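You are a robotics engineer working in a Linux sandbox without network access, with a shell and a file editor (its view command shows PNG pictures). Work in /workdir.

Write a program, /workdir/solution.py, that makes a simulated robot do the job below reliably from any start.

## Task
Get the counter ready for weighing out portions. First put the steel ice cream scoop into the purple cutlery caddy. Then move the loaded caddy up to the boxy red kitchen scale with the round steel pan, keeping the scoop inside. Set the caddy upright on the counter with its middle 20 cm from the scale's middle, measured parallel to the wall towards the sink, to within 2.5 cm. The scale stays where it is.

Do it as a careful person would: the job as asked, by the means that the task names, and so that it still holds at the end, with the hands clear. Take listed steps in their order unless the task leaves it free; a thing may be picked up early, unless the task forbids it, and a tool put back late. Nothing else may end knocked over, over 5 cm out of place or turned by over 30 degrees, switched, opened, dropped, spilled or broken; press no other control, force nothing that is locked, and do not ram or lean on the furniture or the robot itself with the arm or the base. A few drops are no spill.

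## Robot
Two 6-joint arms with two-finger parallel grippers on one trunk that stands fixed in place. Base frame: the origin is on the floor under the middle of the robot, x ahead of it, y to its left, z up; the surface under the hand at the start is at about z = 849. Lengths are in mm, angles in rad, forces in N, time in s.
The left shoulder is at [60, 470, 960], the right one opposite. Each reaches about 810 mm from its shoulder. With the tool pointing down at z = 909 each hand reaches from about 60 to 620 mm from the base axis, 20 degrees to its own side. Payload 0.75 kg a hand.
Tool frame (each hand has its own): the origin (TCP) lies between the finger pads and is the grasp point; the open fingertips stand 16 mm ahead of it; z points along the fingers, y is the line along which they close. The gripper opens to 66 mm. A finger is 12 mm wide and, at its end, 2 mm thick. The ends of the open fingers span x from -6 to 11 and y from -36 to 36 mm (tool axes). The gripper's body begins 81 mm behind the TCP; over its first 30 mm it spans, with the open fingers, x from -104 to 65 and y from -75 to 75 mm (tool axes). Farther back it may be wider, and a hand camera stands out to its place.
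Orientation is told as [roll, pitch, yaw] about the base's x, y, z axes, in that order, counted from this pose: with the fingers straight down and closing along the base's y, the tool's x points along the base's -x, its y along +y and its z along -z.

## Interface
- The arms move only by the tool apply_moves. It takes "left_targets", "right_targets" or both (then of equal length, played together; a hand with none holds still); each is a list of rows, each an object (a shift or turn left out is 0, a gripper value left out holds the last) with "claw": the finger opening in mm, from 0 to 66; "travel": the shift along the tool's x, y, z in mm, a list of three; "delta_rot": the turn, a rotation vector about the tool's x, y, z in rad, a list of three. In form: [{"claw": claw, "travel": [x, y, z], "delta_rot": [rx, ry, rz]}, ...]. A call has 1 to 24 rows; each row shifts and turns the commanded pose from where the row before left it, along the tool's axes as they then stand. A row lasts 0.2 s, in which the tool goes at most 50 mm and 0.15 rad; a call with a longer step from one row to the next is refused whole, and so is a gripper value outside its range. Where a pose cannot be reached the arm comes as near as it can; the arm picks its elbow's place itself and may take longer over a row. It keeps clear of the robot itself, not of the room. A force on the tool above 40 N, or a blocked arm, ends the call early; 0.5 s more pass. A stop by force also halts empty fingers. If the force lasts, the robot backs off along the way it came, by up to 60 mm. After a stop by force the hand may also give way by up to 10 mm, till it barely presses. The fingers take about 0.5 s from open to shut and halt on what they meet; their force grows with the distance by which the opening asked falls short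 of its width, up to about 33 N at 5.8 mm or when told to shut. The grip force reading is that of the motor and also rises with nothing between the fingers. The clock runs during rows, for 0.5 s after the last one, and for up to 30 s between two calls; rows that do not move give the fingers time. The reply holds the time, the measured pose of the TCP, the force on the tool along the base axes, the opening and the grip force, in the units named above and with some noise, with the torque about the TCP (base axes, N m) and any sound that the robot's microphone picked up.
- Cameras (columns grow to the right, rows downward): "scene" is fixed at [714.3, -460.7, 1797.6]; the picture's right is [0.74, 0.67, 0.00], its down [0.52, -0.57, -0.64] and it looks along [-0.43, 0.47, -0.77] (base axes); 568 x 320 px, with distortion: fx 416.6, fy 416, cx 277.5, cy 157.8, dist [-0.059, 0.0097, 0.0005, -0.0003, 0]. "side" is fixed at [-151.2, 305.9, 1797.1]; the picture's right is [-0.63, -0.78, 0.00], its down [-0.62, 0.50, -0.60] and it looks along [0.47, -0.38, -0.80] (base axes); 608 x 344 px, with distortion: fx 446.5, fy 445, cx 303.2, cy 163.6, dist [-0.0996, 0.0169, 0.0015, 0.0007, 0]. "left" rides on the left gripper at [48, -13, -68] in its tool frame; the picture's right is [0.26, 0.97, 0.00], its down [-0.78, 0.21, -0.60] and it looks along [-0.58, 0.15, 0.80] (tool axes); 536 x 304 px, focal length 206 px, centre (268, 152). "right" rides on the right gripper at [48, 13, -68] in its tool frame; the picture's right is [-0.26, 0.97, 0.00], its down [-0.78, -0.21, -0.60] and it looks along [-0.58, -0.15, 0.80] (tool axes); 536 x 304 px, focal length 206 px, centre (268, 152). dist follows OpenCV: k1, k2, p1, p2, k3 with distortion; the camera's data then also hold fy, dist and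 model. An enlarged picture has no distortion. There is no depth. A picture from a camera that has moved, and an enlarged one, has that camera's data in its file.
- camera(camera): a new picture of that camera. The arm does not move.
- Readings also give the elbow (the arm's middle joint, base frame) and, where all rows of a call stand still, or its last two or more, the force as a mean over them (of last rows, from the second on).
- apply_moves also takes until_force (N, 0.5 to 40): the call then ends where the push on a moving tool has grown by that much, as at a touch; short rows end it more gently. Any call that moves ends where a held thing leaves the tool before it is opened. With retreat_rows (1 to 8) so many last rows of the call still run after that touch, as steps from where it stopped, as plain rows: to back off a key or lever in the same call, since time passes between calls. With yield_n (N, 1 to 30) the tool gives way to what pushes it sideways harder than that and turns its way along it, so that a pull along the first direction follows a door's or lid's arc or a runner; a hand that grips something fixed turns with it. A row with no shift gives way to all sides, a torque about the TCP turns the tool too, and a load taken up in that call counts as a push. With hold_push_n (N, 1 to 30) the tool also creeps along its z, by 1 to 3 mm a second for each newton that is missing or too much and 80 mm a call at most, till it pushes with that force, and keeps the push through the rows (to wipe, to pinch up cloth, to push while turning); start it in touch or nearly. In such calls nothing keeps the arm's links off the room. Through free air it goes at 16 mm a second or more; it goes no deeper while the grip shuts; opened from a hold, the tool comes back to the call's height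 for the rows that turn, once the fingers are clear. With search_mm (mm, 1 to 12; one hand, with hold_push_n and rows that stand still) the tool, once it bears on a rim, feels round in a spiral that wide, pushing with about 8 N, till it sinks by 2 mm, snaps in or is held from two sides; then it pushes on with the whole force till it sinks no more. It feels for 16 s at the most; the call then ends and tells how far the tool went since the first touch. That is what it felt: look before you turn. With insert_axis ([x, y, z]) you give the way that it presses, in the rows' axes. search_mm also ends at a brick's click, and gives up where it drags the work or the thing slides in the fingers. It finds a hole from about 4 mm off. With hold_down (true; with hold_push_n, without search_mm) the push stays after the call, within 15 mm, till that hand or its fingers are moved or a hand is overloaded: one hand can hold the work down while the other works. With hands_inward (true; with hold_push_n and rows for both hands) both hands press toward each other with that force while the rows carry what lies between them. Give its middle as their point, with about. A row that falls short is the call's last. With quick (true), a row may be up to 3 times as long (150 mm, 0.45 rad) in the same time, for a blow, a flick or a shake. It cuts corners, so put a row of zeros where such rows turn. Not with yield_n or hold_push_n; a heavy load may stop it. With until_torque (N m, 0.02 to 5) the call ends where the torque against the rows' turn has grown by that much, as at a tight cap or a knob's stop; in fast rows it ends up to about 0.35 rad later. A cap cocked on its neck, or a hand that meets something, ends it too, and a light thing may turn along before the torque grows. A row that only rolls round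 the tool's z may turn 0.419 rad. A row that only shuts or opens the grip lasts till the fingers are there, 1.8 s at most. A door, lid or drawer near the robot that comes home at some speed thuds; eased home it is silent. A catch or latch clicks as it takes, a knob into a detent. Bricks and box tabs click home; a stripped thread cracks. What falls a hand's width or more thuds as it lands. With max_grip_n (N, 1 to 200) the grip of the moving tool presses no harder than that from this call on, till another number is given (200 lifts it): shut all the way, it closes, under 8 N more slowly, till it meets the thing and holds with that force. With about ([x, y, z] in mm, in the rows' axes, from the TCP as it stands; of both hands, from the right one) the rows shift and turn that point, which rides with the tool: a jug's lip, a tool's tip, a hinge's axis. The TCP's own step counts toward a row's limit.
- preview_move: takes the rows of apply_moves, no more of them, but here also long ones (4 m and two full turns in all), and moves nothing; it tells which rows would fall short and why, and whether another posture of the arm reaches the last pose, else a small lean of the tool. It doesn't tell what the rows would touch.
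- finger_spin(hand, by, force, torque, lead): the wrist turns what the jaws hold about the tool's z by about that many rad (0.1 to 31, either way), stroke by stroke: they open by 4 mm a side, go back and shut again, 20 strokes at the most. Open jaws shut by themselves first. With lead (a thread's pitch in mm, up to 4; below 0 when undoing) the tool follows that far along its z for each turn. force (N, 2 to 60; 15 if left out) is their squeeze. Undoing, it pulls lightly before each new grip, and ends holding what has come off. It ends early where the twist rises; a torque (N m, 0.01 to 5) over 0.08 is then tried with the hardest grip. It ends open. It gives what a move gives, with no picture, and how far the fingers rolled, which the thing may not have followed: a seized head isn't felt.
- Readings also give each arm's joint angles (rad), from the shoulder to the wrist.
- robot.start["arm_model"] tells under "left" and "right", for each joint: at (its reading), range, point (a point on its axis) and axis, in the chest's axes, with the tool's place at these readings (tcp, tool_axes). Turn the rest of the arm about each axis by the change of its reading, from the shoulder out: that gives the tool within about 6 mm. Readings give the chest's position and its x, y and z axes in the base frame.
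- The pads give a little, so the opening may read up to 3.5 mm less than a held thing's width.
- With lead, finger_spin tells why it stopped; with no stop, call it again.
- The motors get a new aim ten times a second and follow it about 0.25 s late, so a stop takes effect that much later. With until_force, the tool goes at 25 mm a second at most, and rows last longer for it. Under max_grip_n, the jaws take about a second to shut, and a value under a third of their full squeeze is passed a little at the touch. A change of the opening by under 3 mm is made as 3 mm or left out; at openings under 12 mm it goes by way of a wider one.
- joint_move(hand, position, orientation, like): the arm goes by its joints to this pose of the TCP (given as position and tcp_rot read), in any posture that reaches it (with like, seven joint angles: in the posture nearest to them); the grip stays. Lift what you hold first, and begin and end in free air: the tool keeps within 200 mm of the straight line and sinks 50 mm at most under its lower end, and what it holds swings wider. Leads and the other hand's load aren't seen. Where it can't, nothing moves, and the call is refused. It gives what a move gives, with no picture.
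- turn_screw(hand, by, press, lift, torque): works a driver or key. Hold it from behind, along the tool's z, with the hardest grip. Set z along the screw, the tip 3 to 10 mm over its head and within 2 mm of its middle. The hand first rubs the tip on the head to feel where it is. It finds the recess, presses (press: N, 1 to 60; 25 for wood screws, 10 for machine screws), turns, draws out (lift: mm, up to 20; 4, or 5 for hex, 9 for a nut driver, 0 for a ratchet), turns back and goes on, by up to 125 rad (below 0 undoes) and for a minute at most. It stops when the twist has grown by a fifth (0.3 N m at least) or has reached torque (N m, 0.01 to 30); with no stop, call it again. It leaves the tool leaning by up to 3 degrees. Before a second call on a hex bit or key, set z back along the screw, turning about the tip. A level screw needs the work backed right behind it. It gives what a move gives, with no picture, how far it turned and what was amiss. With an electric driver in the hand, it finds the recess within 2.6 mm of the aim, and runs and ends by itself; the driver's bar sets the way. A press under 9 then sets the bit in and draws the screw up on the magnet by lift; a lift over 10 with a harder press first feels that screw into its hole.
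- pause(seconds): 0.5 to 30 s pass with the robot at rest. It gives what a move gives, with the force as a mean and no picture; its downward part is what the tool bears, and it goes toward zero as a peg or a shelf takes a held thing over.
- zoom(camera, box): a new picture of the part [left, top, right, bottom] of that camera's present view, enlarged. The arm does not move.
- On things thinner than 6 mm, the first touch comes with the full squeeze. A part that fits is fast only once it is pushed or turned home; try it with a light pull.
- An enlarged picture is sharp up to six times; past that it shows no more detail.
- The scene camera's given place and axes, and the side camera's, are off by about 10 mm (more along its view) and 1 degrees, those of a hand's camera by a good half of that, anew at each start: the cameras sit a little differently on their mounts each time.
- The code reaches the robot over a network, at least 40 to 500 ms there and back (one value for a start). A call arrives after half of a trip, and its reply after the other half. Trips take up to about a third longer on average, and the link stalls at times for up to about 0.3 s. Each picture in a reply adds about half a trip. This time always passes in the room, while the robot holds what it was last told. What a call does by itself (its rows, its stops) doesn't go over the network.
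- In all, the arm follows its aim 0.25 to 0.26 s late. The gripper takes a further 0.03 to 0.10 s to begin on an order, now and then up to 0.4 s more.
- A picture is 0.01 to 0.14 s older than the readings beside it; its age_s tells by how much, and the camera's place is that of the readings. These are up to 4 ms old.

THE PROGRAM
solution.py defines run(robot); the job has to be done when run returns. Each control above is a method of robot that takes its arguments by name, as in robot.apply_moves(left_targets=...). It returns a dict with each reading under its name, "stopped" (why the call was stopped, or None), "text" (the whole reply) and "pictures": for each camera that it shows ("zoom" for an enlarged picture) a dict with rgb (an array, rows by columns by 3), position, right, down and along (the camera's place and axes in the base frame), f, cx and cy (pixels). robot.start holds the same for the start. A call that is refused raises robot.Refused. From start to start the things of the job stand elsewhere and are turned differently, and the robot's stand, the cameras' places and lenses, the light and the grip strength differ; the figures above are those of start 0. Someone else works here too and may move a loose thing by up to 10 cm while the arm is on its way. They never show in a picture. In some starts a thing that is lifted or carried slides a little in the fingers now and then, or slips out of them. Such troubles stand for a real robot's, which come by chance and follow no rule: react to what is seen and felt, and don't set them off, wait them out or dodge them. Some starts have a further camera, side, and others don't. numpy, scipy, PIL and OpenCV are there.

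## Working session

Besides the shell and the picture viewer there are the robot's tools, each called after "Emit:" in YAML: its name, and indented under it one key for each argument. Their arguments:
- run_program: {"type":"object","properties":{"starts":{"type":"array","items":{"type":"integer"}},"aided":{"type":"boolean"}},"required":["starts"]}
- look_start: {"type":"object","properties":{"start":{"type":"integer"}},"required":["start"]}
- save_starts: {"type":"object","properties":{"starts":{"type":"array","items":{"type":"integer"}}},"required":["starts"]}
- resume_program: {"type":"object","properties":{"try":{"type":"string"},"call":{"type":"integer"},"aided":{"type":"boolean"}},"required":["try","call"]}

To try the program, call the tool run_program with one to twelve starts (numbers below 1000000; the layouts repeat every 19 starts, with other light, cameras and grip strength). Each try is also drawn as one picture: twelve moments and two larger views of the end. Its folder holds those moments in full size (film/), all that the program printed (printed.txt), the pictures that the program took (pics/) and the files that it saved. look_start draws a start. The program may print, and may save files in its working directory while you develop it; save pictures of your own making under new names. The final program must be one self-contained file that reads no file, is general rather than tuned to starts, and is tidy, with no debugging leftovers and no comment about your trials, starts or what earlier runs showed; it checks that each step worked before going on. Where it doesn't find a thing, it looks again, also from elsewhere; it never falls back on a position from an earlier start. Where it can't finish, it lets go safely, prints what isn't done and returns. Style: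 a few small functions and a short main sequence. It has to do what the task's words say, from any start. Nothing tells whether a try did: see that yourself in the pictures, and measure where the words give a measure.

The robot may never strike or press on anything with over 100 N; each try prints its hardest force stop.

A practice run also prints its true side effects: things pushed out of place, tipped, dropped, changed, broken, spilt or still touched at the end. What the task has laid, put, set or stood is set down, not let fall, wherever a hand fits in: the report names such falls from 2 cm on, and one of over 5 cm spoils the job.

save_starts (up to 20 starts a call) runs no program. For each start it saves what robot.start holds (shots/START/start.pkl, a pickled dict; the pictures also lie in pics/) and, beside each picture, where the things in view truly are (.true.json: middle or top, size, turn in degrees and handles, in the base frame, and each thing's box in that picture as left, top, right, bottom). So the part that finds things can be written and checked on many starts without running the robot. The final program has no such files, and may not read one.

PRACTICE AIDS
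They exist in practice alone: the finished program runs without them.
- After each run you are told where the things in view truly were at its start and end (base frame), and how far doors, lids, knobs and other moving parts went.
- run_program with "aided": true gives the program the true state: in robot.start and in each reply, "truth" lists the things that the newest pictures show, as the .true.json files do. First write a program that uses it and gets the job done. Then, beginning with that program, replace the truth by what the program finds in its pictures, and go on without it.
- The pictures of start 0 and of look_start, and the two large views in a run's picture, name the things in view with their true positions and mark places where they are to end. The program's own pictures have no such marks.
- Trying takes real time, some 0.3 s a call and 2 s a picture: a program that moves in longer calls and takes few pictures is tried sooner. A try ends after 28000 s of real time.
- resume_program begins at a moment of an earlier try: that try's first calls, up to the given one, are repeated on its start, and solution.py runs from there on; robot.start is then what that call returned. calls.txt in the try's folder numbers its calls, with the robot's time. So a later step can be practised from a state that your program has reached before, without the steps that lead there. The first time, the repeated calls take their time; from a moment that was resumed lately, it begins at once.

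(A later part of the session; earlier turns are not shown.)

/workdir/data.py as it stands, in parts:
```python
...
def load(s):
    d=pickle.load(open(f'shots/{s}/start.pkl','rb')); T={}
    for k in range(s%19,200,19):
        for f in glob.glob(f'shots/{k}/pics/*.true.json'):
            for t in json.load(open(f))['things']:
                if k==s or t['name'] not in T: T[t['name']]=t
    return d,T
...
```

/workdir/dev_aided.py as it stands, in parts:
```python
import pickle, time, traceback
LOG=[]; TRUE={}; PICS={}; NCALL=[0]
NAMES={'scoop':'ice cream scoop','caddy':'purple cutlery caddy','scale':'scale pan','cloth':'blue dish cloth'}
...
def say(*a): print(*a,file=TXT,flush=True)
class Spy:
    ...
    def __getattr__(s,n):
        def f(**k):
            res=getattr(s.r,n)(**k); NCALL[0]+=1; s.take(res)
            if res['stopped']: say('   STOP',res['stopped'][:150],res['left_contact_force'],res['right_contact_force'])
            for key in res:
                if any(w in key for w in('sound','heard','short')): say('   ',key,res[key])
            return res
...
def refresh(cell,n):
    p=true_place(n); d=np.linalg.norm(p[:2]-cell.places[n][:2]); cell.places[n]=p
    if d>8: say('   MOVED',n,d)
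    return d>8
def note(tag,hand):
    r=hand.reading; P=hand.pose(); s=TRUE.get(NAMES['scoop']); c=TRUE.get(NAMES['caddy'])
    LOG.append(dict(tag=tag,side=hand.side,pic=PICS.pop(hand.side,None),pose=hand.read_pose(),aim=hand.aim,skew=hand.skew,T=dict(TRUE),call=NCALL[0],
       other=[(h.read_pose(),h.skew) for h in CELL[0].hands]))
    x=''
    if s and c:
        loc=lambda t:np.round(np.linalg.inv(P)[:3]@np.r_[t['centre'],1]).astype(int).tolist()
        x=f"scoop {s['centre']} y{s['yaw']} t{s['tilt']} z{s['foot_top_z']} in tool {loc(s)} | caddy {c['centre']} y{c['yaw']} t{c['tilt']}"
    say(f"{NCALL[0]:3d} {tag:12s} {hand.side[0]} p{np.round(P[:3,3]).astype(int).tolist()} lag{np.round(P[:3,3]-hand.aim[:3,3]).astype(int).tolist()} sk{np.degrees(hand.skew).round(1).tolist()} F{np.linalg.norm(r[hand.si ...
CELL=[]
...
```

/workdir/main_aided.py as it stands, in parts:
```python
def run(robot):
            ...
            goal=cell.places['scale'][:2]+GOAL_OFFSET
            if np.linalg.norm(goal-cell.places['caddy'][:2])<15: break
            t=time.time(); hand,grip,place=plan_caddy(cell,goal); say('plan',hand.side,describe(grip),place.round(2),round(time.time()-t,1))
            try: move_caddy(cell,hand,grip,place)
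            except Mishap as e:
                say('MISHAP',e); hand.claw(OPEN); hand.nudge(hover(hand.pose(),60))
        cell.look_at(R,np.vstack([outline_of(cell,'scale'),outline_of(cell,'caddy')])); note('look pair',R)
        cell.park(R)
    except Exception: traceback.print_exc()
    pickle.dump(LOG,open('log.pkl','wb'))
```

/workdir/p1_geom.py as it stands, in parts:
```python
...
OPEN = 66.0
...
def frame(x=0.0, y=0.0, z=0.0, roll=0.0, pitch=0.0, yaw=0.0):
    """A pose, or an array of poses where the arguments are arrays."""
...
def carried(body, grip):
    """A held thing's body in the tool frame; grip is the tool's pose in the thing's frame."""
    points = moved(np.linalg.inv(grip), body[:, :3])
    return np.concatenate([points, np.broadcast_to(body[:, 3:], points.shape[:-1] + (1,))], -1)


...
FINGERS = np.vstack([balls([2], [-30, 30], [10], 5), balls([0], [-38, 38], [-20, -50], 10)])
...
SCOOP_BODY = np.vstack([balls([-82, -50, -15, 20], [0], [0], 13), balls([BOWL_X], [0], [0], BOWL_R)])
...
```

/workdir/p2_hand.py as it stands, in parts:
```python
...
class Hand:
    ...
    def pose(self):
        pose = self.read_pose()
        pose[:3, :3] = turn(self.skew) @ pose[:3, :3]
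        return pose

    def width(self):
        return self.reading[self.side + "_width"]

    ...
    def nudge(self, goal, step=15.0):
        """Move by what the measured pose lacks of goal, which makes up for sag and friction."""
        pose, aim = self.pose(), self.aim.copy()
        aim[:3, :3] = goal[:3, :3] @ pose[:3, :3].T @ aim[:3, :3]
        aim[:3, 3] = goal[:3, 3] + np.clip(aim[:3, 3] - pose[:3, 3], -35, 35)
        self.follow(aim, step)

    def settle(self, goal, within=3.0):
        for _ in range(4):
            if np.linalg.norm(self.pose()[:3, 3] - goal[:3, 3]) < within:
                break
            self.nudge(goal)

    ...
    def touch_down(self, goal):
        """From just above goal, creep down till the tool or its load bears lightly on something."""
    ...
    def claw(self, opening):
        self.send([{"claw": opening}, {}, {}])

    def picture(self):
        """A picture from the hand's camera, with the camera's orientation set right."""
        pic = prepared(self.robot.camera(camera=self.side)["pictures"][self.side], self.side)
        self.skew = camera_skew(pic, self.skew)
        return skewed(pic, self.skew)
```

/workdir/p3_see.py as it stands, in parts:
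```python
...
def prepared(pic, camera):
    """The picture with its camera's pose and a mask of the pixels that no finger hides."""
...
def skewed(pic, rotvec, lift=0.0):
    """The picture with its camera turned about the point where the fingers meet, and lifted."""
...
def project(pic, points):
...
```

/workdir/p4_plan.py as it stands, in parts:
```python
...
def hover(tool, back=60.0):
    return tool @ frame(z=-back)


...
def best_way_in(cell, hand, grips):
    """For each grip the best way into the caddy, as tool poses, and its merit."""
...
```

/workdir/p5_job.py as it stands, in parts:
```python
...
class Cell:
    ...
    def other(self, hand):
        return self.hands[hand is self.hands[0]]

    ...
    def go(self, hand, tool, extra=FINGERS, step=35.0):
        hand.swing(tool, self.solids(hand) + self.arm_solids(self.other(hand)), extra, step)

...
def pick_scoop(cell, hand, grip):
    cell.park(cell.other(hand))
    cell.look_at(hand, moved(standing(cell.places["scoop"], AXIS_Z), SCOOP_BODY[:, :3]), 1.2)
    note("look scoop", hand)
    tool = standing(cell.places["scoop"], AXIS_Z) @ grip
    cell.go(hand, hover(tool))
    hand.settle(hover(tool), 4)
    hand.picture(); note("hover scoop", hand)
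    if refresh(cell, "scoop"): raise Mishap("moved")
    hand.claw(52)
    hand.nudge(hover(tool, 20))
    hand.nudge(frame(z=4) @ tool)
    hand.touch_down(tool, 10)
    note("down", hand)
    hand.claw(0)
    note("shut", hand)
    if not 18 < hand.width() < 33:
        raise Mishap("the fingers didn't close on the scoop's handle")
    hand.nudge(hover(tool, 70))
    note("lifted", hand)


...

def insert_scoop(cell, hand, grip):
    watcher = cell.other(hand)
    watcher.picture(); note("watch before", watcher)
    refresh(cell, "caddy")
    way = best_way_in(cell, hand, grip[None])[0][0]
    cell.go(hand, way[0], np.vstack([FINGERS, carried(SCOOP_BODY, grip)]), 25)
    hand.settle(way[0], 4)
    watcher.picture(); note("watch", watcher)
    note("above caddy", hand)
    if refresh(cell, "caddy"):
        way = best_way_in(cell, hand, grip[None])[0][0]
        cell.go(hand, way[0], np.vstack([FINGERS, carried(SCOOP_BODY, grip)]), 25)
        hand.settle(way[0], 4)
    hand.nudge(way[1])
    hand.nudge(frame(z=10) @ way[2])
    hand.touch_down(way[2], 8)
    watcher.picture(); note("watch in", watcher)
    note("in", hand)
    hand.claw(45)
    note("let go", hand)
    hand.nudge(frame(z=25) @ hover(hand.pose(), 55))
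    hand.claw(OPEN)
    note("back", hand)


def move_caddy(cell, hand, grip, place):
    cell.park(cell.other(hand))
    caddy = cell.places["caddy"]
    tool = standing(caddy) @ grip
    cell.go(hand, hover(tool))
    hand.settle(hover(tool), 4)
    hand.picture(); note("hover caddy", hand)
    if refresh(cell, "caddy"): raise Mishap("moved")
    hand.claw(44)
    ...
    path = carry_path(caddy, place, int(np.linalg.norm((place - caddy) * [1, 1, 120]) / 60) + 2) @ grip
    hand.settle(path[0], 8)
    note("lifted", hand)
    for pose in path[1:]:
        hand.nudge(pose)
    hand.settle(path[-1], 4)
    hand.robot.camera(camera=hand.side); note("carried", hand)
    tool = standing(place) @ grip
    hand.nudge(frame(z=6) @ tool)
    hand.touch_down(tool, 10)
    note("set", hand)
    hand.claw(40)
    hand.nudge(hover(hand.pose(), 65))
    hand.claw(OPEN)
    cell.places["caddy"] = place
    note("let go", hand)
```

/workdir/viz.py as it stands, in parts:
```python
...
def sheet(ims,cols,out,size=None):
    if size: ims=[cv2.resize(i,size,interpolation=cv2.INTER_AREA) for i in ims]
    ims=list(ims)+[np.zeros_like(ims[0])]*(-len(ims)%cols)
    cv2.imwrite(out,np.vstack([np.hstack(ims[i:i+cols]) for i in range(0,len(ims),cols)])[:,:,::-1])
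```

```bash
cd /workdir; cat > mk.sh <<'E'
#!/bin/sh
cat p1_geom.py p2_hand.py p3_see.py p4_plan.py p5_job.py dev_aided.py main_aided.py > solution.py
E
chmod +x mk.sh; python - <<'E'
s=open('p2_hand.py').read()
s=s.replace("-35, 35)","-45, 45)")
open('p2_hand.py','w').write(s)
s=open('p5_job.py').read()
s=s.replace('''    hand.nudge(frame(z=4) @ tool)
    hand.touch_down(tool, 10)''','''    hand.nudge(frame(z=8) @ tool)
    hand.touch_down(tool)''')
s=s.replace('''    hand.nudge(frame(z=6) @ tool)
    hand.touch_down(tool, 10)''','''    hand.nudge(frame(z=8) @ tool)
    hand.touch_down(tool)''')
a=s.index("def insert_scoop"); b=s.index("def move_caddy")
s=s[:a]+'''def insert_scoop(cell, hand, grip):
    way = best_way_in(cell, hand, grip[None])[0][0]
    cell.go(hand, way[0], np.vstack([FINGERS, carried(SCOOP_BODY, grip)]), 25)
    hand.settle(way[0], 4)
    hand.picture(); GRIP[0] = grip; note("above caddy", hand)
    watcher = cell.other(hand)
    watcher.picture(); note("watch", watcher)
    if refresh(cell, "caddy"):
        way = best_way_in(cell, hand, grip[None])[0][0]
        cell.go(hand, way[0], np.vstack([FINGERS, carried(SCOOP_BODY, grip)]), 25)
        hand.settle(way[0], 4)
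        hand.picture(); note("above caddy", hand)
    hand.nudge(way[1])
    hand.nudge(frame(z=20) @ way[2])
    hand.touch_down(way[2])
    hand.robot.camera(camera=hand.side); note("in", hand)
    hand.claw(45)
    away = frame(z=20) @ hand.pose()
    hand.nudge(frame(z=10) @ away)
    hand.nudge(frame(z=10) @ hover(away, 60))
    hand.claw(OPEN)
    hand.picture(); note("back", hand)


'''+s[b:]
open('p5_job.py','w').write(s)
s=open('dev_aided.py').read()
s=s.replace("NCALL=[0]","NCALL=[0]; GRIP=[None]; FORCES=[]")
s=s.replace("call=NCALL[0],","call=NCALL[0],grip=GRIP[0],width=hand.width(),places=dict(CELL[0].places),")
s=s.replace("            for key in res:","""            if n=='apply_moves':
                sd='left' if 'left_targets' in k else 'right'; FORCES.append((res[sd+'_joint angles'],res[sd+'_contact_force'],res['stopped']))
            for key in res:""")
s=s.replace('''x=f"scoop {s['centre']} y{s['yaw']} t{s['tilt']} z{s['foot_top_z']} in tool {loc(s)} | caddy {c['centre']} y{c['yaw']} t{c['tilt']}"''','''x=f"S{s['centre']} y{s['yaw']:.0f} t{s['tilt']} z{s['foot_top_z'][0]} {loc(s)} C{c['centre']} y{c['yaw']:.0f} t{c['tilt']}"''')
s=s.replace(''' lag{np.round(P[:3,3]-hand.aim[:3,3]).astype(int).tolist()} sk{np.degrees(hand.skew).round(1).tolist()}''',''' lag{P[2,3]-hand.aim[2,3]:.0f}''')
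open('dev_aided.py','w').write(s)
s=open('main_aided.py').read()
s=s.replace("pickle.dump(LOG,open('log.pkl','wb'))","pickle.dump(LOG,open('log.pkl','wb')); pickle.dump(FORCES,open('forces.pkl','wb'))")
s=s.replace("except Exception: traceback.print_exc()","except Exception: say(traceback.format_exc()); print('CRASH')")
open('main_aided.py','w').write(s)
E
./mk.sh; python t5.py 2>&1 | grep -v caddy | cut -c1-200
```

```text
0 left ([0.26, 0.0, -0.97], [-0.97, 0.0, -0.26]) None 1.2 in [ 0.   -0.97 -0.26] 32 pick [40.]
1 left ([-0.64, 0.0, -0.77], [0.77, -0.0, -0.64]) [[448.0, -1.0], [210.0, 0.0]] 1.2 
      then left [0.0, 0.0, -1.0] True in [ 0. -1. -0.] 25 pick [50.]
2 left ([0.0, 0.17, -0.98], [-1.0, 0.0, -0.0]) [[498.0, 0.9], [210.0, -0.3]] 1.2 
      then left [0.26, 0.0, -0.97] True in [ 0.29 -0.93 -0.21] 29 pick [50.]
3 right ([0.5, 0.0, -0.87], [-0.87, 0.0, -0.5]) None 1.2 in [ 0.95  0.   -0.33] 32 pick [50.]
4 left ([-0.64, 0.0, -0.77], [0.77, -0.0, -0.64]) [[458.0, 0.5], [90.0, 0.9]] 0.5 
      then right [0.5, 0.0, -0.87] True in [ 0.95  0.   -0.33] 32 pick [53.]
5 left ([-0.26, 0.0, -0.97], [0.97, -0.0, -0.26]) [[458.0, 0.5], [90.0, 0.9]] 0.5 
      then right [0.5, 0.0, -0.87] True in [ 0.95  0.   -0.33] 32 pick [43.]
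6 left ([0.0, -0.17, -0.98], [-1.0, -0.0, -0.0]) None 0.7 in [ 0.17 -0.98  0.03] 24 pick [24.]
7 left ([0.0, 0.0, -1.0], [-1.0, 0.0, -0.0]) None 0.9 in [ 0. -1. -0.] 28 pick [34.]
8 left ([0.0, 0.17, -0.98], [-1.0, 0.0, -0.0]) [[428.0, 0.2], [150.0, 1.0]] 0.5 
      then right [0.64, 0.0, -0.77] True in [ 0.87  0.   -0.48] 30 pick [40.]
9 left ([0.26, 0.0, -0.97], [-0.97, 0.0, -0.26]) None 1.7 in [ 0.   -0.97 -0.26] 32 pick [65.]
10 left ([-0.5, 0.0, -0.87], [0.87, -0.0, -0.5]) [[388.0, 0.9], [120.0, 0.3]] 1.3 
      then left [0.26, 0.0, -0.97] True in [ 0.   -0.97 -0.26] 32 pick [52.]
11 left ([0.0, 0.17, -0.98], [-1.0, 0.0, -0.0]) None 1.0 in [-0.17 -0.98 -0.03] 25 pick [34.]
12 left ([0.26, 0.0, -0.97], [-0.97, 0.0, -0.26]) None 1.1 in [ 0.25 -0.93 -0.26] 31 pick [71.]
13 left ([-0.5, 0.0, -0.87], [0.87, -0.0, -0.5]) [[468.0, 0.5], [120.0, 0.9]] 0.9 
      then right [0.5, 0.0, -0.87] True in [ 0.95  0.   -0.33] 32 pick [44.]
14 left ([0.0, 0.0, -1.0], [-1.0, 0.0, -0.0]) [[468.0, 0.5], [120.0, 0.9]] 0.8 
      then right [0.5, 0.0, -0.87] True in [ 0.95  0.   -0.33] 32 pick [46.]
15 left ([-0.5, 0.0, -0.87], [-0.87, 0.0, 0.5]) [[468.0, 0.5], [120.0, 0.9]] 0.9 
      then right [0.5, 0.0, -0.87] True in [ 0.95  0.   -0.33] 32 pick [40.]
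16 left ([0.0, 0.17, -0.98], [-1.0, 0.0, -0.0]) None 1.0 in [ 0.09 -1.   -0.  ] 27 pick [38.]
17 left ([0.26, 0.0, -0.97], [-0.97, 0.0, -0.26]) None 0.7 in [ 0.33 -0.93 -0.15] 17 pick [71.]
18 left ([0.0, 0.0, -1.0], [-1.0, 0.0, -0.0]) None 0.8 in [ 0. -1. -0.] 28 pick [54.]
```

Emit:
run_program:
  starts: [0,1,6,8,14,17]
  aided: true

```text
start 0: the program ran to its end; ended at 159 s after 94 calls; force stops 0; side effects: none; picture: runs/008_start0/film.png
truly, at the start (base frame, mm): ice cream scoop middle [374.0, 267.0, 862.0], turned 11.0 degrees; purple cutlery caddy middle [336.0, 29.0, 915.0], turned 0.0 degrees; tiled counter top [540.0, -500.0, 850.0], turned 0.0 degrees; scale pan middle [420.0, -384.0, 1047.0], slid to -0.0 (shut -2.0, open 16.0); dial scale middle [420.0, -388.0, 934.0], turned 0.0 degrees
truly, at the end (base frame, mm): ice cream scoop middle [421.0, -190.0, 923.0], turned 148.0 degrees; purple cutlery caddy middle [420.0, -189.0, 915.0], turned -3.0 degrees; scale pan middle [420.0, -384.0, 1047.0], slid to -0.0 (shut -2.0, open 16.0); dial scale middle [420.0, -388.0, 934.0], turned 0.0 degrees; drainer cover middle [539.0, 578.0, 1071.0], turned to -0.0 degrees (shut 0.0, open 112.0); blue dish cloth middle [589.0, 568.0, 1112.0], its own corners [[459.0, 428.0, 1038.0], [745.0, 428.0, 1127.0], [745.0, 705.0, 1125.0], [460.0, 704.0, 1042.0]], 86% lying open
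truly, parts that move: scale pan slides from -2 (shut) to 16 (open) mm: -0 at the start, -0 to -0 on the way, -0 at the end; drainer cover turns from 0 (shut) to 112 (open) degrees: -0 at the start, -0 to -0 on the way, -0 at the end; scale needle turns from 0 (shut) to 350 (open) degrees: 0 at the start, 0 to 0 on the way, 0 at the end

start 1: the program ran to its end; ended at 179 s after 106 calls; force stops 0; side effects: none; picture: runs/008_start1/film.png
truly, at the start (base frame, mm): ice cream scoop middle [494.0, 235.0, 862.0], turned -148.0 degrees; purple cutlery caddy middle [525.0, -41.0, 915.0], turned 0.0 degrees; tiled counter top [540.0, -500.0, 850.0], turned 0.0 degrees; scale pan middle [467.0, -425.0, 1047.0], slid to -0.0 (shut -2.0, open 16.0); dial scale middle [467.0, -429.0, 934.0], turned 0.0 degrees
truly, at the end (base frame, mm): ice cream scoop middle [470.0, -213.0, 924.0], turned -22.0 degrees; purple cutlery caddy middle [471.0, -220.0, 915.0], turned 3.0 degrees; tiled counter top [540.0, -500.0, 850.0], turned 0.0 degrees; scale pan middle [467.0, -425.0, 1047.0], slid to -0.0 (shut -2.0, open 16.0); dial scale middle [467.0, -429.0, 934.0], turned 0.0 degrees; drainer cover middle [539.0, 578.0, 1071.0], turned to -0.0 degrees (shut 0.0, open 112.0); blue dish cloth middle [589.0, 568.0, 1112.0], its own corners [[459.0, 428.0, 1038.0], [745.0, 428.0, 1127.0], [745.0, 705.0, 1125.0], [460.0, 704.0, 1042.0]], 86% lying open
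truly, parts that move: scale pan slides from -2 (shut) to 16 (open) mm: -0 at the start, -0 to -0 on the way, -0 at the end; drainer cover turns from 0 (shut) to 112 (open) degrees: -0 at the start, -0 to -0 on the way, -0 at the end

start 6: the program ran to its end; ended at 234 s after 117 calls; force stops 0; side effects: none; picture: runs/008_start6/film.png
truly, at the start (base frame, mm): ice cream scoop middle [413.0, 169.0, 862.0], turned 83.0 degrees; purple cutlery caddy middle [552.0, 62.0, 915.0], turned 0.0 degrees; scale pan middle [471.0, -333.0, 1047.0], slid to -0.0 (shut -2.0, open 16.0); dial scale middle [471.0, -337.0, 934.0], turned 0.0 degrees
truly, at the end (base frame, mm): ice cream scoop middle [459.0, -133.0, 926.0], turned 21.0 degrees; purple cutlery caddy middle [460.0, -125.0, 915.0], turned 2.0 degrees; tiled counter top [590.0, -550.0, 850.0], turned 0.0 degrees; scale pan middle [471.0, -333.0, 1047.0], slid to -0.0 (shut -2.0, open 16.0); scale needle middle [471.0, -418.0, 950.0], turned to 0.0 degrees (shut 0.0, open 350.0); dial scale middle [471.0, -337.0, 934.0], turned 0.0 degrees; drainer cover middle [589.0, 528.0, 1071.0], turned to -0.0 degrees (shut 0.0, open 112.0); blue dish cloth middle [639.0, 518.0, 1112.0], its own corners [[509.0, 378.0, 1038.0], [795.0, 378.0, 1127.0], [795.0, 655.0, 1125.0], [510.0, 654.0, 1042.0]], 86% lying open
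truly, parts that move: scale pan slides from -2 (shut) to 16 (open) mm: -0 at the start, -0 to -0 on the way, -0 at the end; drainer cover turns from 0 (shut) to 112 (open) degrees: -0 at the start, -0 to -0 on the way, -0 at the end; scale needle turns from 0 (shut) to 350 (open) degrees: 0 at the start, 0 to 0 on the way, 0 at the end

start 8: the program ran to its end; ended at 162 s after 92 calls; force stops 0; side effects: none; picture: runs/008_start8/film.png
truly, at the start (base frame, mm): ice cream scoop middle [575.0, 197.0, 862.0], turned -117.0 degrees; purple cutlery caddy middle [551.0, -187.0, 915.0], turned 0.0 degrees; drainer cover middle [639.0, 528.0, 1071.0], turned to -0.0 degrees (shut 0.0, open 112.0); blue dish cloth middle [689.0, 518.0, 1112.0], its own corners [[559.0, 378.0, 1038.0], [845.0, 378.0, 1127.0], [845.0, 655.0, 1125.0], [560.0, 654.0, 1042.0]], 86% lying open; scale pan middle [572.0, -486.0, 1047.0], slid to -0.0 (shut -2.0, open 16.0)
truly, at the end (base frame, mm): ice cream scoop middle [572.0, -288.0, 924.0], turned 28.0 degrees; purple cutlery caddy middle [573.0, -286.0, 915.0], turned -1.0 degrees; scale pan middle [572.0, -486.0, 1047.0], slid to -0.0 (shut -2.0, open 16.0); dial scale middle [572.0, -490.0, 934.0], turned 0.0 degrees; drainer cover middle [639.0, 528.0, 1071.0], turned to -0.0 degrees (shut 0.0, open 112.0)
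truly, parts that move: drainer cover turns from 0 (shut) to 112 (open) degrees: -0 at the start, -0 to -0 on the way, -0 at the end; scale pan slides from -2 (shut) to 16 (open) mm: -0 at the start, -0 to -0 on the way, -0 at the end

start 14: the program ran to its end; ended at 171 s after 91 calls; force stops 0; side effects: none; picture: runs/008_start14/film.png
truly, at the start (base frame, mm): ice cream scoop middle [516.0, 155.0, 862.0], turned -30.0 degrees; purple cutlery caddy middle [487.0, -181.0, 915.0], turned 0.0 degrees; drainer cover middle [589.0, 528.0, 1071.0], turned to -0.0 degrees (shut 0.0, open 112.0); blue dish cloth middle [639.0, 518.0, 1112.0], its own corners [[509.0, 378.0, 1038.0], [795.0, 378.0, 1127.0], [795.0, 655.0, 1125.0], [510.0, 654.0, 1042.0]], 86% lying open; scale pan middle [592.0, -329.0, 1047.0], slid to -0.0 (shut -2.0, open 16.0); dial scale middle [592.0, -333.0, 934.0], turned 0.0 degrees; scale needle middle [592.0, -414.0, 950.0], turned to 0.0 degrees (shut 0.0, open 350.0)
truly, at the end (base frame, mm): ice cream scoop middle [584.0, -120.0, 924.0], turned 26.0 degrees; purple cutlery caddy middle [584.0, -117.0, 915.0], turned 0.0 degrees; tiled counter top [590.0, -550.0, 850.0], turned 0.0 degrees; scale pan middle [592.0, -329.0, 1047.0], slid to -0.0 (shut -2.0, open 16.0); drainer cover middle [589.0, 528.0, 1071.0], turned to -0.0 degrees (shut 0.0, open 112.0); blue dish cloth middle [639.0, 518.0, 1112.0], its own corners [[509.0, 378.0, 1038.0], [795.0, 378.0, 1127.0], [795.0, 655.0, 1125.0], [510.0, 654.0, 1042.0]], 86% lying open; scale needle middle [592.0, -414.0, 950.0], turned to 0.0 degrees (shut 0.0, open 350.0); dial scale middle [592.0, -333.0, 934.0], turned 0.0 degrees
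truly, parts that move: drainer cover turns from 0 (shut) to 112 (open) degrees: -0 at the start, -0 to -0 on the way, -0 at the end; scale pan slides from -2 (shut) to 16 (open) mm: -0 at the start, -0 to -0 on the way, -0 at the end; scale needle turns from 0 (shut) to 350 (open) degrees: 0 at the start, 0 to 0 on the way, 0 at the end

start 17: the program ran to its end; ended at 284 s after 171 calls; force stops 0; side effects: purple caddy tipped; purple caddy is still touched; picture: runs/008_start17/film.png
truly, at the start (base frame, mm): ice cream scoop middle [421.0, 21.0, 862.0], turned -86.0 degrees; purple cutlery caddy middle [501.0, -160.0, 915.0], turned 0.0 degrees; tiled counter top [590.0, -550.0, 850.0], turned 0.0 degrees; scale pan middle [424.0, -387.0, 1047.0], slid to -0.0 (shut -2.0, open 16.0); drainer cover middle [589.0, 528.0, 1071.0], turned to -0.0 degrees (shut 0.0, open 112.0); dial scale middle [424.0, -391.0, 934.0], turned 0.0 degrees; blue dish cloth middle [639.0, 518.0, 1112.0], its own corners [[509.0, 378.0, 1038.0], [795.0, 378.0, 1127.0], [795.0, 655.0, 1125.0], [510.0, 654.0, 1042.0]], 86% lying open
truly, at the end (base frame, mm): ice cream scoop middle [478.0, -216.0, 861.0], turned -30.0 degrees; purple cutlery caddy middle [248.0, -246.0, 853.0], turned -90.0 degrees; tiled counter top [590.0, -550.0, 850.0], turned 0.0 degrees; scale pan middle [424.0, -387.0, 1047.0], slid to -0.0 (shut -2.0, open 16.0); dial scale middle [424.0, -391.0, 934.0], turned 0.0 degrees; drainer cover middle [589.0, 528.0, 1071.0], turned to -0.0 degrees (shut 0.0, open 112.0); blue dish cloth middle [639.0, 518.0, 1112.0], its own corners [[509.0, 378.0, 1038.0], [795.0, 378.0, 1127.0], [795.0, 655.0, 1125.0], [510.0, 654.0, 1042.0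]], 86% lying open
truly, parts that move: scale pan slides from -2 (shut) to 16 (open) mm: -0 at the start, -0 to -0 on the way, -0 at the end; drainer cover turns from 0 (shut) to 112 (open) degrees: -0 at the start, -0 to -0 on the way, -0 at the end
```

```bash
cd /workdir; grep -v -E "park|cloth|look scale|look scoop|look caddy|watch" runs/008_start17/log.txt | head -40; grep -H -E "STOP|MOVED|MISHAP" runs/008_start{0,1,6,8,14}/log.txt | cut -c1-150
```

```text
plan left ([-64.0, 0.0, 5.0], [0.26, 0.0, -0.97], [-0.97, 0.0, -0.26]) None 0.8
 17 hover scoop  l p[416,100,925] lag4 F6 w66.0/0 S[512,5,862] y-107 t2 z848.0 [-82,91,85] C[501,-160,915] y0 t0
   MOVED scoop 92.39588735436226
MISHAP moved
plan left ([-45.0, 0.0, 10.0], [0.64, 0.13, -0.75], [-0.77, 0.11, -0.63]) [[468.0, 1.0], [0.0, 0.0]] 0.7
 23 hover scoop  l p[527,89,916] lag-1 F19 w66.0/0 S[511,5,862] y-107 t1 z849.0 [-31,3,96] C[501,-160,915] y0 t0
 28 down         l p[524,47,874] lag4 F13 w52.4/1 S[511,5,862] y-107 t1 z849.0 [-26,-2,38] C[501,-160,915] y0 t0
 29 shut         l p[524,46,872] lag2 F7 w26.9/24 S[511,5,862] y-107 t2 z848.0 [-27,-2,35] C[501,-160,915] y0 t0
   STOP stopped in row 6 (left hand): the held thing left the tool; the commanded pose is now the measured one [-4.4, 1.2, -0.3] [1.5, -3.8, 0.4]
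MISHAP stopped in row 6 (left hand): the held thing left the tool; the commanded pose is now the measured one
   MOVED scoop 30.066592756745816
plan left ([-64.0, 0.0, 6.0], [0.0, 0.17, -0.98], [-1.0, 0.0, -0.0]) None 0.7
 39 hover scoop  l p[524,98,930] lag8 F7 w65.8/0 S[513,35,862] y-108 t1 z849.0 [-64,-4,68] C[501,-160,915] y0 t0
 44 down         l p[533,97,871] lag14 F10 w52.4/2 S[513,35,862] y-108 t1 z849.0 [-65,-1,8] C[501,-160,915] y0 t0
 45 shut         l p[534,96,869] lag12 F7 w26.5/24 S[513,35,862] y-109 t1 z849.0 [-65,-2,7] C[501,-160,915] y0 t0
 46 lifted       l p[518,105,903] lag-22 F10 w26.2/23 S[502,44,880] y-106 t15 z843.0 [-63,1,22] C[501,-160,915] y0 t0
 49 above caddy  l p[449,-153,1157] lag3 F26 w26.0/23 S[475,-188,1093] y-44 t111 z999.0 [-69,5,36] C[501,-160,915] y0 t0
 55 in           l p[471,-152,1023] lag17 F14 w26.0/23 S[494,-188,961] y-49 t114 z867.0 [-67,4,35] C[504,-122,915] y-8 t0
 60 back         l p[470,-94,1041] lag-19 F26 w66.0/0 S[478,-215,861] y-29 t177 z845.0 [-171,72,112] C[498,-114,915] y-11 t0
   MOVED caddy 46.09772228646444
 63 look loaded  r p[334,-260,1232] lag-1 F18 w66.0/0 S[478,-215,861] y-29 t177 z845.0 [27,-71,393] C[498,-114,915] y-11 t0
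plan right ([-15.0, 44.0, 967.0], [0.64, 0.0, -0.77], [0.77, -0.0, 0.64]) [ 424. -187.    0.] 0.1
 67 hover caddy  r p[452,-60,1012] lag-2 F22 w66.0/0 S[478,-215,861] y-29 t177 z845.0 [-51,141,158] C[498,-114,915] y-11 t0
 70 at wall      r p[492,-70,968] lag5 F13 w43.9/0 S[478,-215,861] y-29 t177 z845.0 [-59,144,92] C[498,-114,915] y-11 t0
 72 pinched      r p[493,-70,966] lag3 F7 w2.3/24 S[478,-215,861] y-29 t177 z845.0 [-58,144,90] C[496,-114,915] y-12 t0
 75 lifted       r p[492,-67,988] lag-26 F9 w2.3/24 S[478,-215,861] y-29 t177 z845.0 [-71,146,108] C[496,-111,937] y-12 t1
 82 carried      r p[408,-143,995] lag-1 F15 w2.3/24 S[478,-215,861] y-29 t177 z845.0 [-32,72,148] C[418,-184,944] y-1 t0
 85 set          r p[412,-141,987] lag18 F7 w2.3/24 S[479,-212,865] y-29 t166 z839.0 [-29,72,136] C[423,-182,937] y-1 t1
 88 let go       r p[370,-143,1017] lag-2 F7 w66.0/0 S[480,-212,862] y-30 t167 z843.0 [-15,64,191] C[373,-195,930] y-68 t24
   MOVED caddy 51.62363799656123
 91 look loaded  r p[326,-180,1146] lag11 F19 w66.0/0 S[479,-213,862] y-30 t171 z844.0 [-161,31,280] C[368,-194,929] y-69 t28
plan right ([0.0, 44.0, 967.0], [-0.0, 0.0, -1.0], [1.0, -0.0, -0.0]) [ 424. -187.    0.] 0.2
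 94 hover caddy  r p[415,-180,1026] lag12 F7 w66.0/0 S[479,-213,862] y-30 t171 z844.0 [54,-44,165] C[368,-194,929] y-69 t28
 97 at wall      r p[412,-179,967] lag16 F7 w43.9/0 S[478,-216,861] y-30 t178 z845.0 [59,-47,106] C[341,-205,926] y-69 t49
 99 pinched      r p[412,-178,965] lag13 F5 w0.0/18 S[478,-216,861] y-30 t178 z845.0 [60,-47,104] C[248,-246,853] y-90 t137
101 lifted       r p[413,-178,989] lag-3 F6 w0.0/18 S[478,-216,861] y-30 t178 z845.0 [59,-48,128] C[248,-246,854] y-90 t137
105 carried      r p[424,-142,995] lag11 F5 w0.0/18 S[478,-216,861] y-30 t178 z845.0 [49,74,136] C[248,-246,854] y-90 t137
111 set          r p[423,-143,934] lag20 F7 w0.0/17 S[478,-216,861] y-30 t178 z845.0 [54,74,73] C[248,-246,854] y-90 t137
114 let go       r p[423,-143,980] lag1 F6 w66.0/0 S[478,-216,861] y-30 t178 z845.0 [58,70,119] C[248,-246,854] y-90 t137
   MOVED caddy 185.62596801094398
runs/008_start0/log.txt:   MOVED caddy 26.870057685088806
runs/008_start1/log.txt:   MOVED scoop 51.19570294468082
runs/008_start1/log.txt:MISHAP moved
runs/008_start1/log.txt:   MOVED caddy 25.495097567963924
runs/008_start6/log.txt:   MOVED scoop 68.0294054067798
runs/008_start6/log.txt:MISHAP moved
runs/008_start6/log.txt:   MOVED caddy 173.09246084101989
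runs/008_start6/log.txt:   MOVED caddy 13.601470508735444
runs/008_start8/log.txt:   MOVED scoop 155.58920271021378
runs/008_start14/log.txt:   MOVED scoop 53.25410782277739
runs/008_start14/log.txt:   MOVED caddy 14.422205101855956
```

View /workdir/runs/008_start17/film.png

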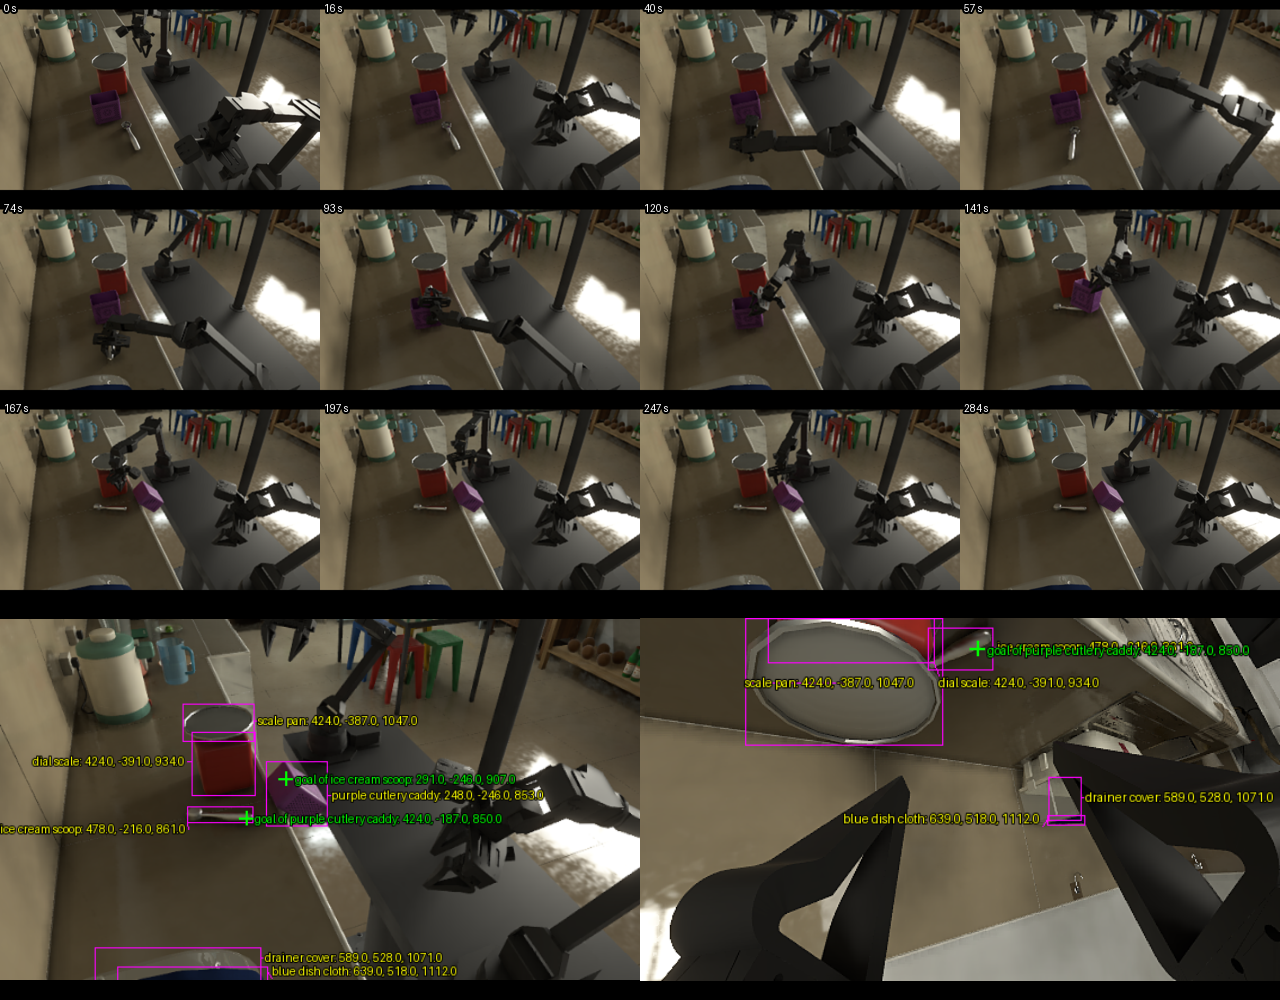

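```bash
cd /workdir; cat > logs.py <<'E'
import pickle,glob,numpy as np
NAMES={'scoop':'ice cream scoop','caddy':'purple cutlery caddy','scale':'scale pan','cloth':'blue dish cloth'}
def entries(tag,pat='0*'):
    for f in sorted(glob.glob(f'runs/{pat}/log.pkl')):
        if int(f[5:8])<6: continue
        for e in pickle.load(open(f,'rb')):
            if (e['tag']==tag or (not isinstance(tag,str) and e['tag'] in tag)) and e['pic'] is not None:
                e['run']=f.split('/')[1].replace('start','s'); yield e
def place(e,n):
    t=e['T'][NAMES[n]]; return np.array([*t['centre'][:2],np.radians(t.get('yaw',0))])
E
python -c "
from logs import *; from viz import sheet
E=list(entries('above caddy')); print([e['run'] for e in E]); print(E[0]['T']['ice cream scoop'])
sheet([e['pic']['rgb'] for e in E],2,'v/a.png')"
```

```text
['008_s0', '008_s1', '008_s14', '008_s17', '008_s6', '008_s8']
{'name': 'ice cream scoop', 'centre': [330.0, 23.0, 1091.0], 'size': [190.0, 48.0, 26.0], 'yaw': -111.0, 'tilt': 91, 'foot_top_z': [996.0, 1186.0], 'handles': [[330.0, 23.0, 1134.0]]}
```

View /workdir/v/a.png

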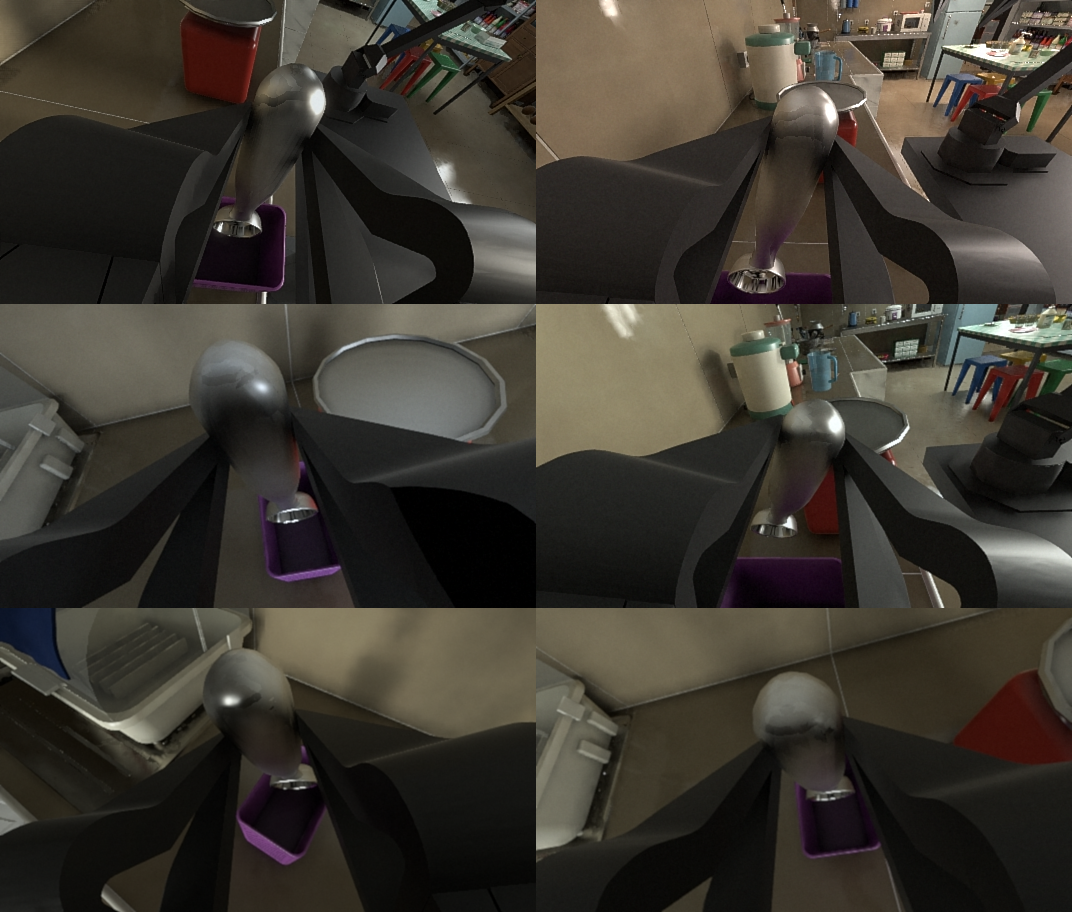

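```bash
cd /workdir; grep -v -E "park|cloth|look scale|look scoop|look caddy|watch|hover|down|lifted" runs/008_start6/log.txt | cut -c1-130; for s in 0 1 8 14; do grep -E "^ *[0-9]+ (in|back|pinched|set) " runs/008_start$s/log.txt; done | cut -c1-130; python -c "
import pickle,glob,numpy as np
F=sum([pickle.load(open(f,'rb')) for f in glob.glob('runs/008*/forces.pkl')],[])
f=np.array([np.linalg.norm(x[1]) for x in F]); q=np.array([x[0] for x in F])
print(np.percentile(f,[50,90,99,100])); 
for lo in np.arange(0,2.6,.25):
    k=(q[:,3]>=lo)&(q[:,3]<lo+.25)
    if k.any(): print(lo,k.sum(),np.percentile(f[k],[50,90,100]).round())
"
```

```text
plan left ([-64.0, 0.0, 6.0], [0.0, -0.17, -0.98], [-1.0, -0.0, -0.0]) None 0.8
   MOVED scoop 68.0294054067798
MISHAP moved
plan right ([-64.0, 0.0, 10.0], [0.64, -0.13, -0.75], [-0.77, -0.11, -0.63]) None 0.9
 33 shut         r p[411,41,872] lag8 F7 w26.6/33 S[415,101,862] y85 t2 z848.0 [-40,4,46] C[552,62,915] y0 t0
 39 above caddy  r p[494,57,1150] lag-2 F26 w26.6/33 S[516,67,1102] y-6 t107 z1005.0 [-34,-7,41] C[552,62,915] y0 t0
 49 in           r p[517,55,994] lag11 F9 w26.6/33 S[536,72,944] y4 t110 z847.0 [-37,-13,40] C[552,62,915] y0 t0
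 54 back         r p[474,26,1046] lag-16 F18 w65.6/0 S[549,52,926] y18 t131 z845.0 [-90,-1,113] C[550,64,915] y1 t0
 58 look loaded  l p[402,293,1191] lag1 F17 w66.0/0 S[549,52,926] y18 t131 z845.0 [-134,-35,362] C[550,64,915] y1 t0
plan left ([-66.0, 12.0, 967.0], [-0.0, -0.77, -0.64], [0.0, 0.64, -0.77]) [ 471. -133.    0.] 0.0
 65 at wall      l p[484,74,967] lag2 F20 w43.9/0 S[552,18,926] y44 t130 z844.0 [-6,68,70] C[548,28,915] y26 t0
 67 pinched      l p[484,74,967] lag2 F12 w0.0/26 S[552,18,926] y44 t130 z844.0 [-5,67,70] C[548,28,915] y26 t0
 74 carried      l p[405,-121,995] lag1 F29 w0.0/26 S[551,14,926] y49 t130 z844.0 [140,146,-58] C[546,23,915] y30 t0
 79 set          l p[404,-124,935] lag14 F7 w0.0/26 S[551,14,926] y49 t130 z844.0 [96,145,-101] C[546,23,915] y30 t0
 82 let go       l p[405,-73,949] lag-14 F18 w66.0/0 S[551,14,926] y49 t130 z844.0 [72,146,-53] C[546,23,915] y30 t0
   MOVED caddy 173.09246084101989
 84 look loaded  l p[318,153,1192] lag2 F19 w66.0/0 S[551,14,926] y49 t130 z844.0 [-96,-38,366] C[546,23,915] y30 t0
plan right ([0.0, 44.0, 967.0], [0.77, 0.0, -0.64], [0.64, -0.0, 0.77]) [ 471. -133.    0.] 0.0
 95 at wall      r p[524,61,967] lag2 F29 w43.6/0 S[551,14,926] y49 t130 z844.0 [-32,54,26] C[546,23,915] y30 t0
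 97 pinched      r p[525,60,967] lag2 F19 w2.0/33 S[547,22,926] y49 t130 z844.0 [-32,44,26] C[544,30,915] y31 t0
103 carried      r p[470,-89,997] lag-17 F20 w2.0/33 S[466,-132,956] y21 t128 z872.0 [-34,43,23] C[467,-124,945] y1 t2
109 set          r p[470,-91,969] lag2 F6 w2.0/33 S[466,-134,927] y20 t130 z845.0 [-35,44,23] C[467,-125,916] y2 t1
112 let go       r p[421,-92,994] lag-14 F16 w66.0/0 S[459,-133,926] y21 t130 z844.0 [-29,41,72] C[460,-125,915] y2 t0
   MOVED caddy 13.601470508735444
114 look loaded  r p[205,-260,1276] lag-3 F14 w66.0/0 S[459,-133,926] y21 t130 z844.0 [-56,1,448] C[460,-125,915] y2 t0
116 look pair    r p[334,-174,1139] lag-4 F17 w66.0/0 S[459,-133,926] y21 t130 z844.0 [-9,93,232] C[460,-125,915] y2 t0
 35 in           l p[335,34,1020] lag19 F7 w26.0/32 S[323,18,948] y-96 t94 z853.0 [-65,12,33] C[336,29,915] y0 t0
 40 back         l p[338,90,1069] lag3 F14 w66.0/0 S[347,6,928] y179 t53 z843.0 [-115,-12,117] C[340,27,915] y1 t0
 52 pinched      r p[327,69,966] lag-1 F7 w2.0/33 S[342,-13,927] y175 t51 z844.0 [-21,83,35] C[339,11,916] y0 t1
 65 set          r p[406,-144,977] lag-0 F8 w2.0/34 S[421,-210,928] y145 t60 z840.0 [-27,67,41] C[411,-205,917] y-3 t1
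 77 pinched      r p[373,-159,966] lag-1 F6 w2.0/33 S[398,-211,923] y146 t59 z838.0 [-27,-51,43] C[397,-209,916] y-6 t1
 86 set          r p[393,-139,966] lag4 F13 w2.0/33 S[421,-190,923] y148 t59 z837.0 [-28,-51,43] C[420,-189,915] y-3 t0
 44 in           l p[512,-39,1023] lag8 F15 w26.1/28 S[510,-60,949] y-23 t94 z851.0 [-72,15,20] C[525,-41,915] y0 t0
 49 back         l p[517,19,1054] lag-22 F21 w66.1/0 S[487,-61,938] y19 t69 z843.0 [-111,45,81] C[522,-37,915] y2 t0
 64 pinched      r p[496,1,976] lag43 F30 w3.2/28 S[496,-33,943] y-23 t69 z847.0 [26,-35,21] C[532,-31,919] y-1 t6
 76 set          r p[437,-182,986] lag6 F10 w2.0/28 S[461,-207,931] y-21 t62 z839.0 [28,-27,53] C[478,-201,915] y4 t0
 88 pinched      r p[475,-158,970] lag-15 F27 w2.0/28 S[477,-190,925] y-21 t58 z840.0 [1,31,45] C[479,-196,917] y6 t2
 98 set          r p[469,-181,969] lag11 F19 w2.0/28 S[470,-213,925] y-22 t57 z840.0 [1,32,44] C[471,-219,916] y3 t1
 60 in           r p[531,-188,1004] lag12 F7 w26.2/25 S[550,-184,948] y13 t101 z851.0 [-40,-3,43] C[551,-187,915] y0 t0
 65 back         r p[482,-187,1072] lag-6 F3 w66.0/0 S[549,-190,924] y29 t132 z844.0 [-103,8,126] C[549,-188,915] y-1 t0
 75 pinched      r p[550,-144,966] lag9 F14 w2.3/25 S[549,-189,924] y28 t132 z844.0 [-14,45,39] C[549,-187,915] y-1 t0
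 84 set          r p[573,-243,965] lag-6 F17 w2.3/25 S[572,-287,924] y28 t132 z844.0 [-16,45,37] C[573,-286,915] y-1 t0
 57 in           r p[466,-180,1003] lag12 F7 w26.1/29 S[472,-163,948] y16 t98 z852.0 [-50,-17,23] C[486,-177,915] y-2 t0
 62 back         r p[413,-177,1059] lag-4 F15 w66.1/0 S[485,-182,924] y23 t133 z845.0 [-104,9,112] C[486,-178,915] y-2 t0
 73 pinched      r p[488,-134,966] lag9 F10 w2.0/29 S[486,-170,924] y23 t133 z845.0 [-28,36,31] C[487,-167,915] y-2 t0
 82 set          r p[596,-84,964] lag9 F30 w2.0/29 S[595,-122,924] y24 t133 z845.0 [-28,38,29] C[595,-118,915] y-1 t0
[10.79536938 24.8463277  31.85158847 37.83041105]
0.5 13 [26. 32. 38.]
0.75 98 [18. 30. 34.]
1.0 137 [12. 25. 30.]
1.25 116 [10. 21. 26.]
1.5 58 [ 9. 18. 22.]
1.75 93 [ 9. 15. 19.]
2.0 16 [ 7. 13. 14.]
```

```bash
cd /workdir; python -c "
from logs import *; from viz import sheet; import cv2
from solution import *
ims=[]
for e in entries(['look loaded','hover caddy']):
    if e['run']=='008_s17': continue
    pic=skewed(prepared(e['pic'],e['side']),e['skew']); c=place(e,'caddy')
    u,v=project(pic,np.array([[c[0],c[1],960.]]))[0]; d=np.linalg.norm(pic['pose'][:3,3]-[c[0],c[1],960]); k=d/206/0.9
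    M=np.array([[k*0+1/k*1.0,0,0],[0,1/k,0]]); s=d/206*0.9
    M=np.array([[s,0,100-s*u],[0,s,100-s*v]]); im=cv2.warpAffine(pic['rgb'],M,(200,200)); cv2.putText(im,e['run'][4:]+' '+e['tag'][:5]+' %d'%d,(2,12),0,.4,(255,255,0)); ims.append(im)
sheet(ims[:24],6,'v/a.png')"
```

```text
(no output)
```

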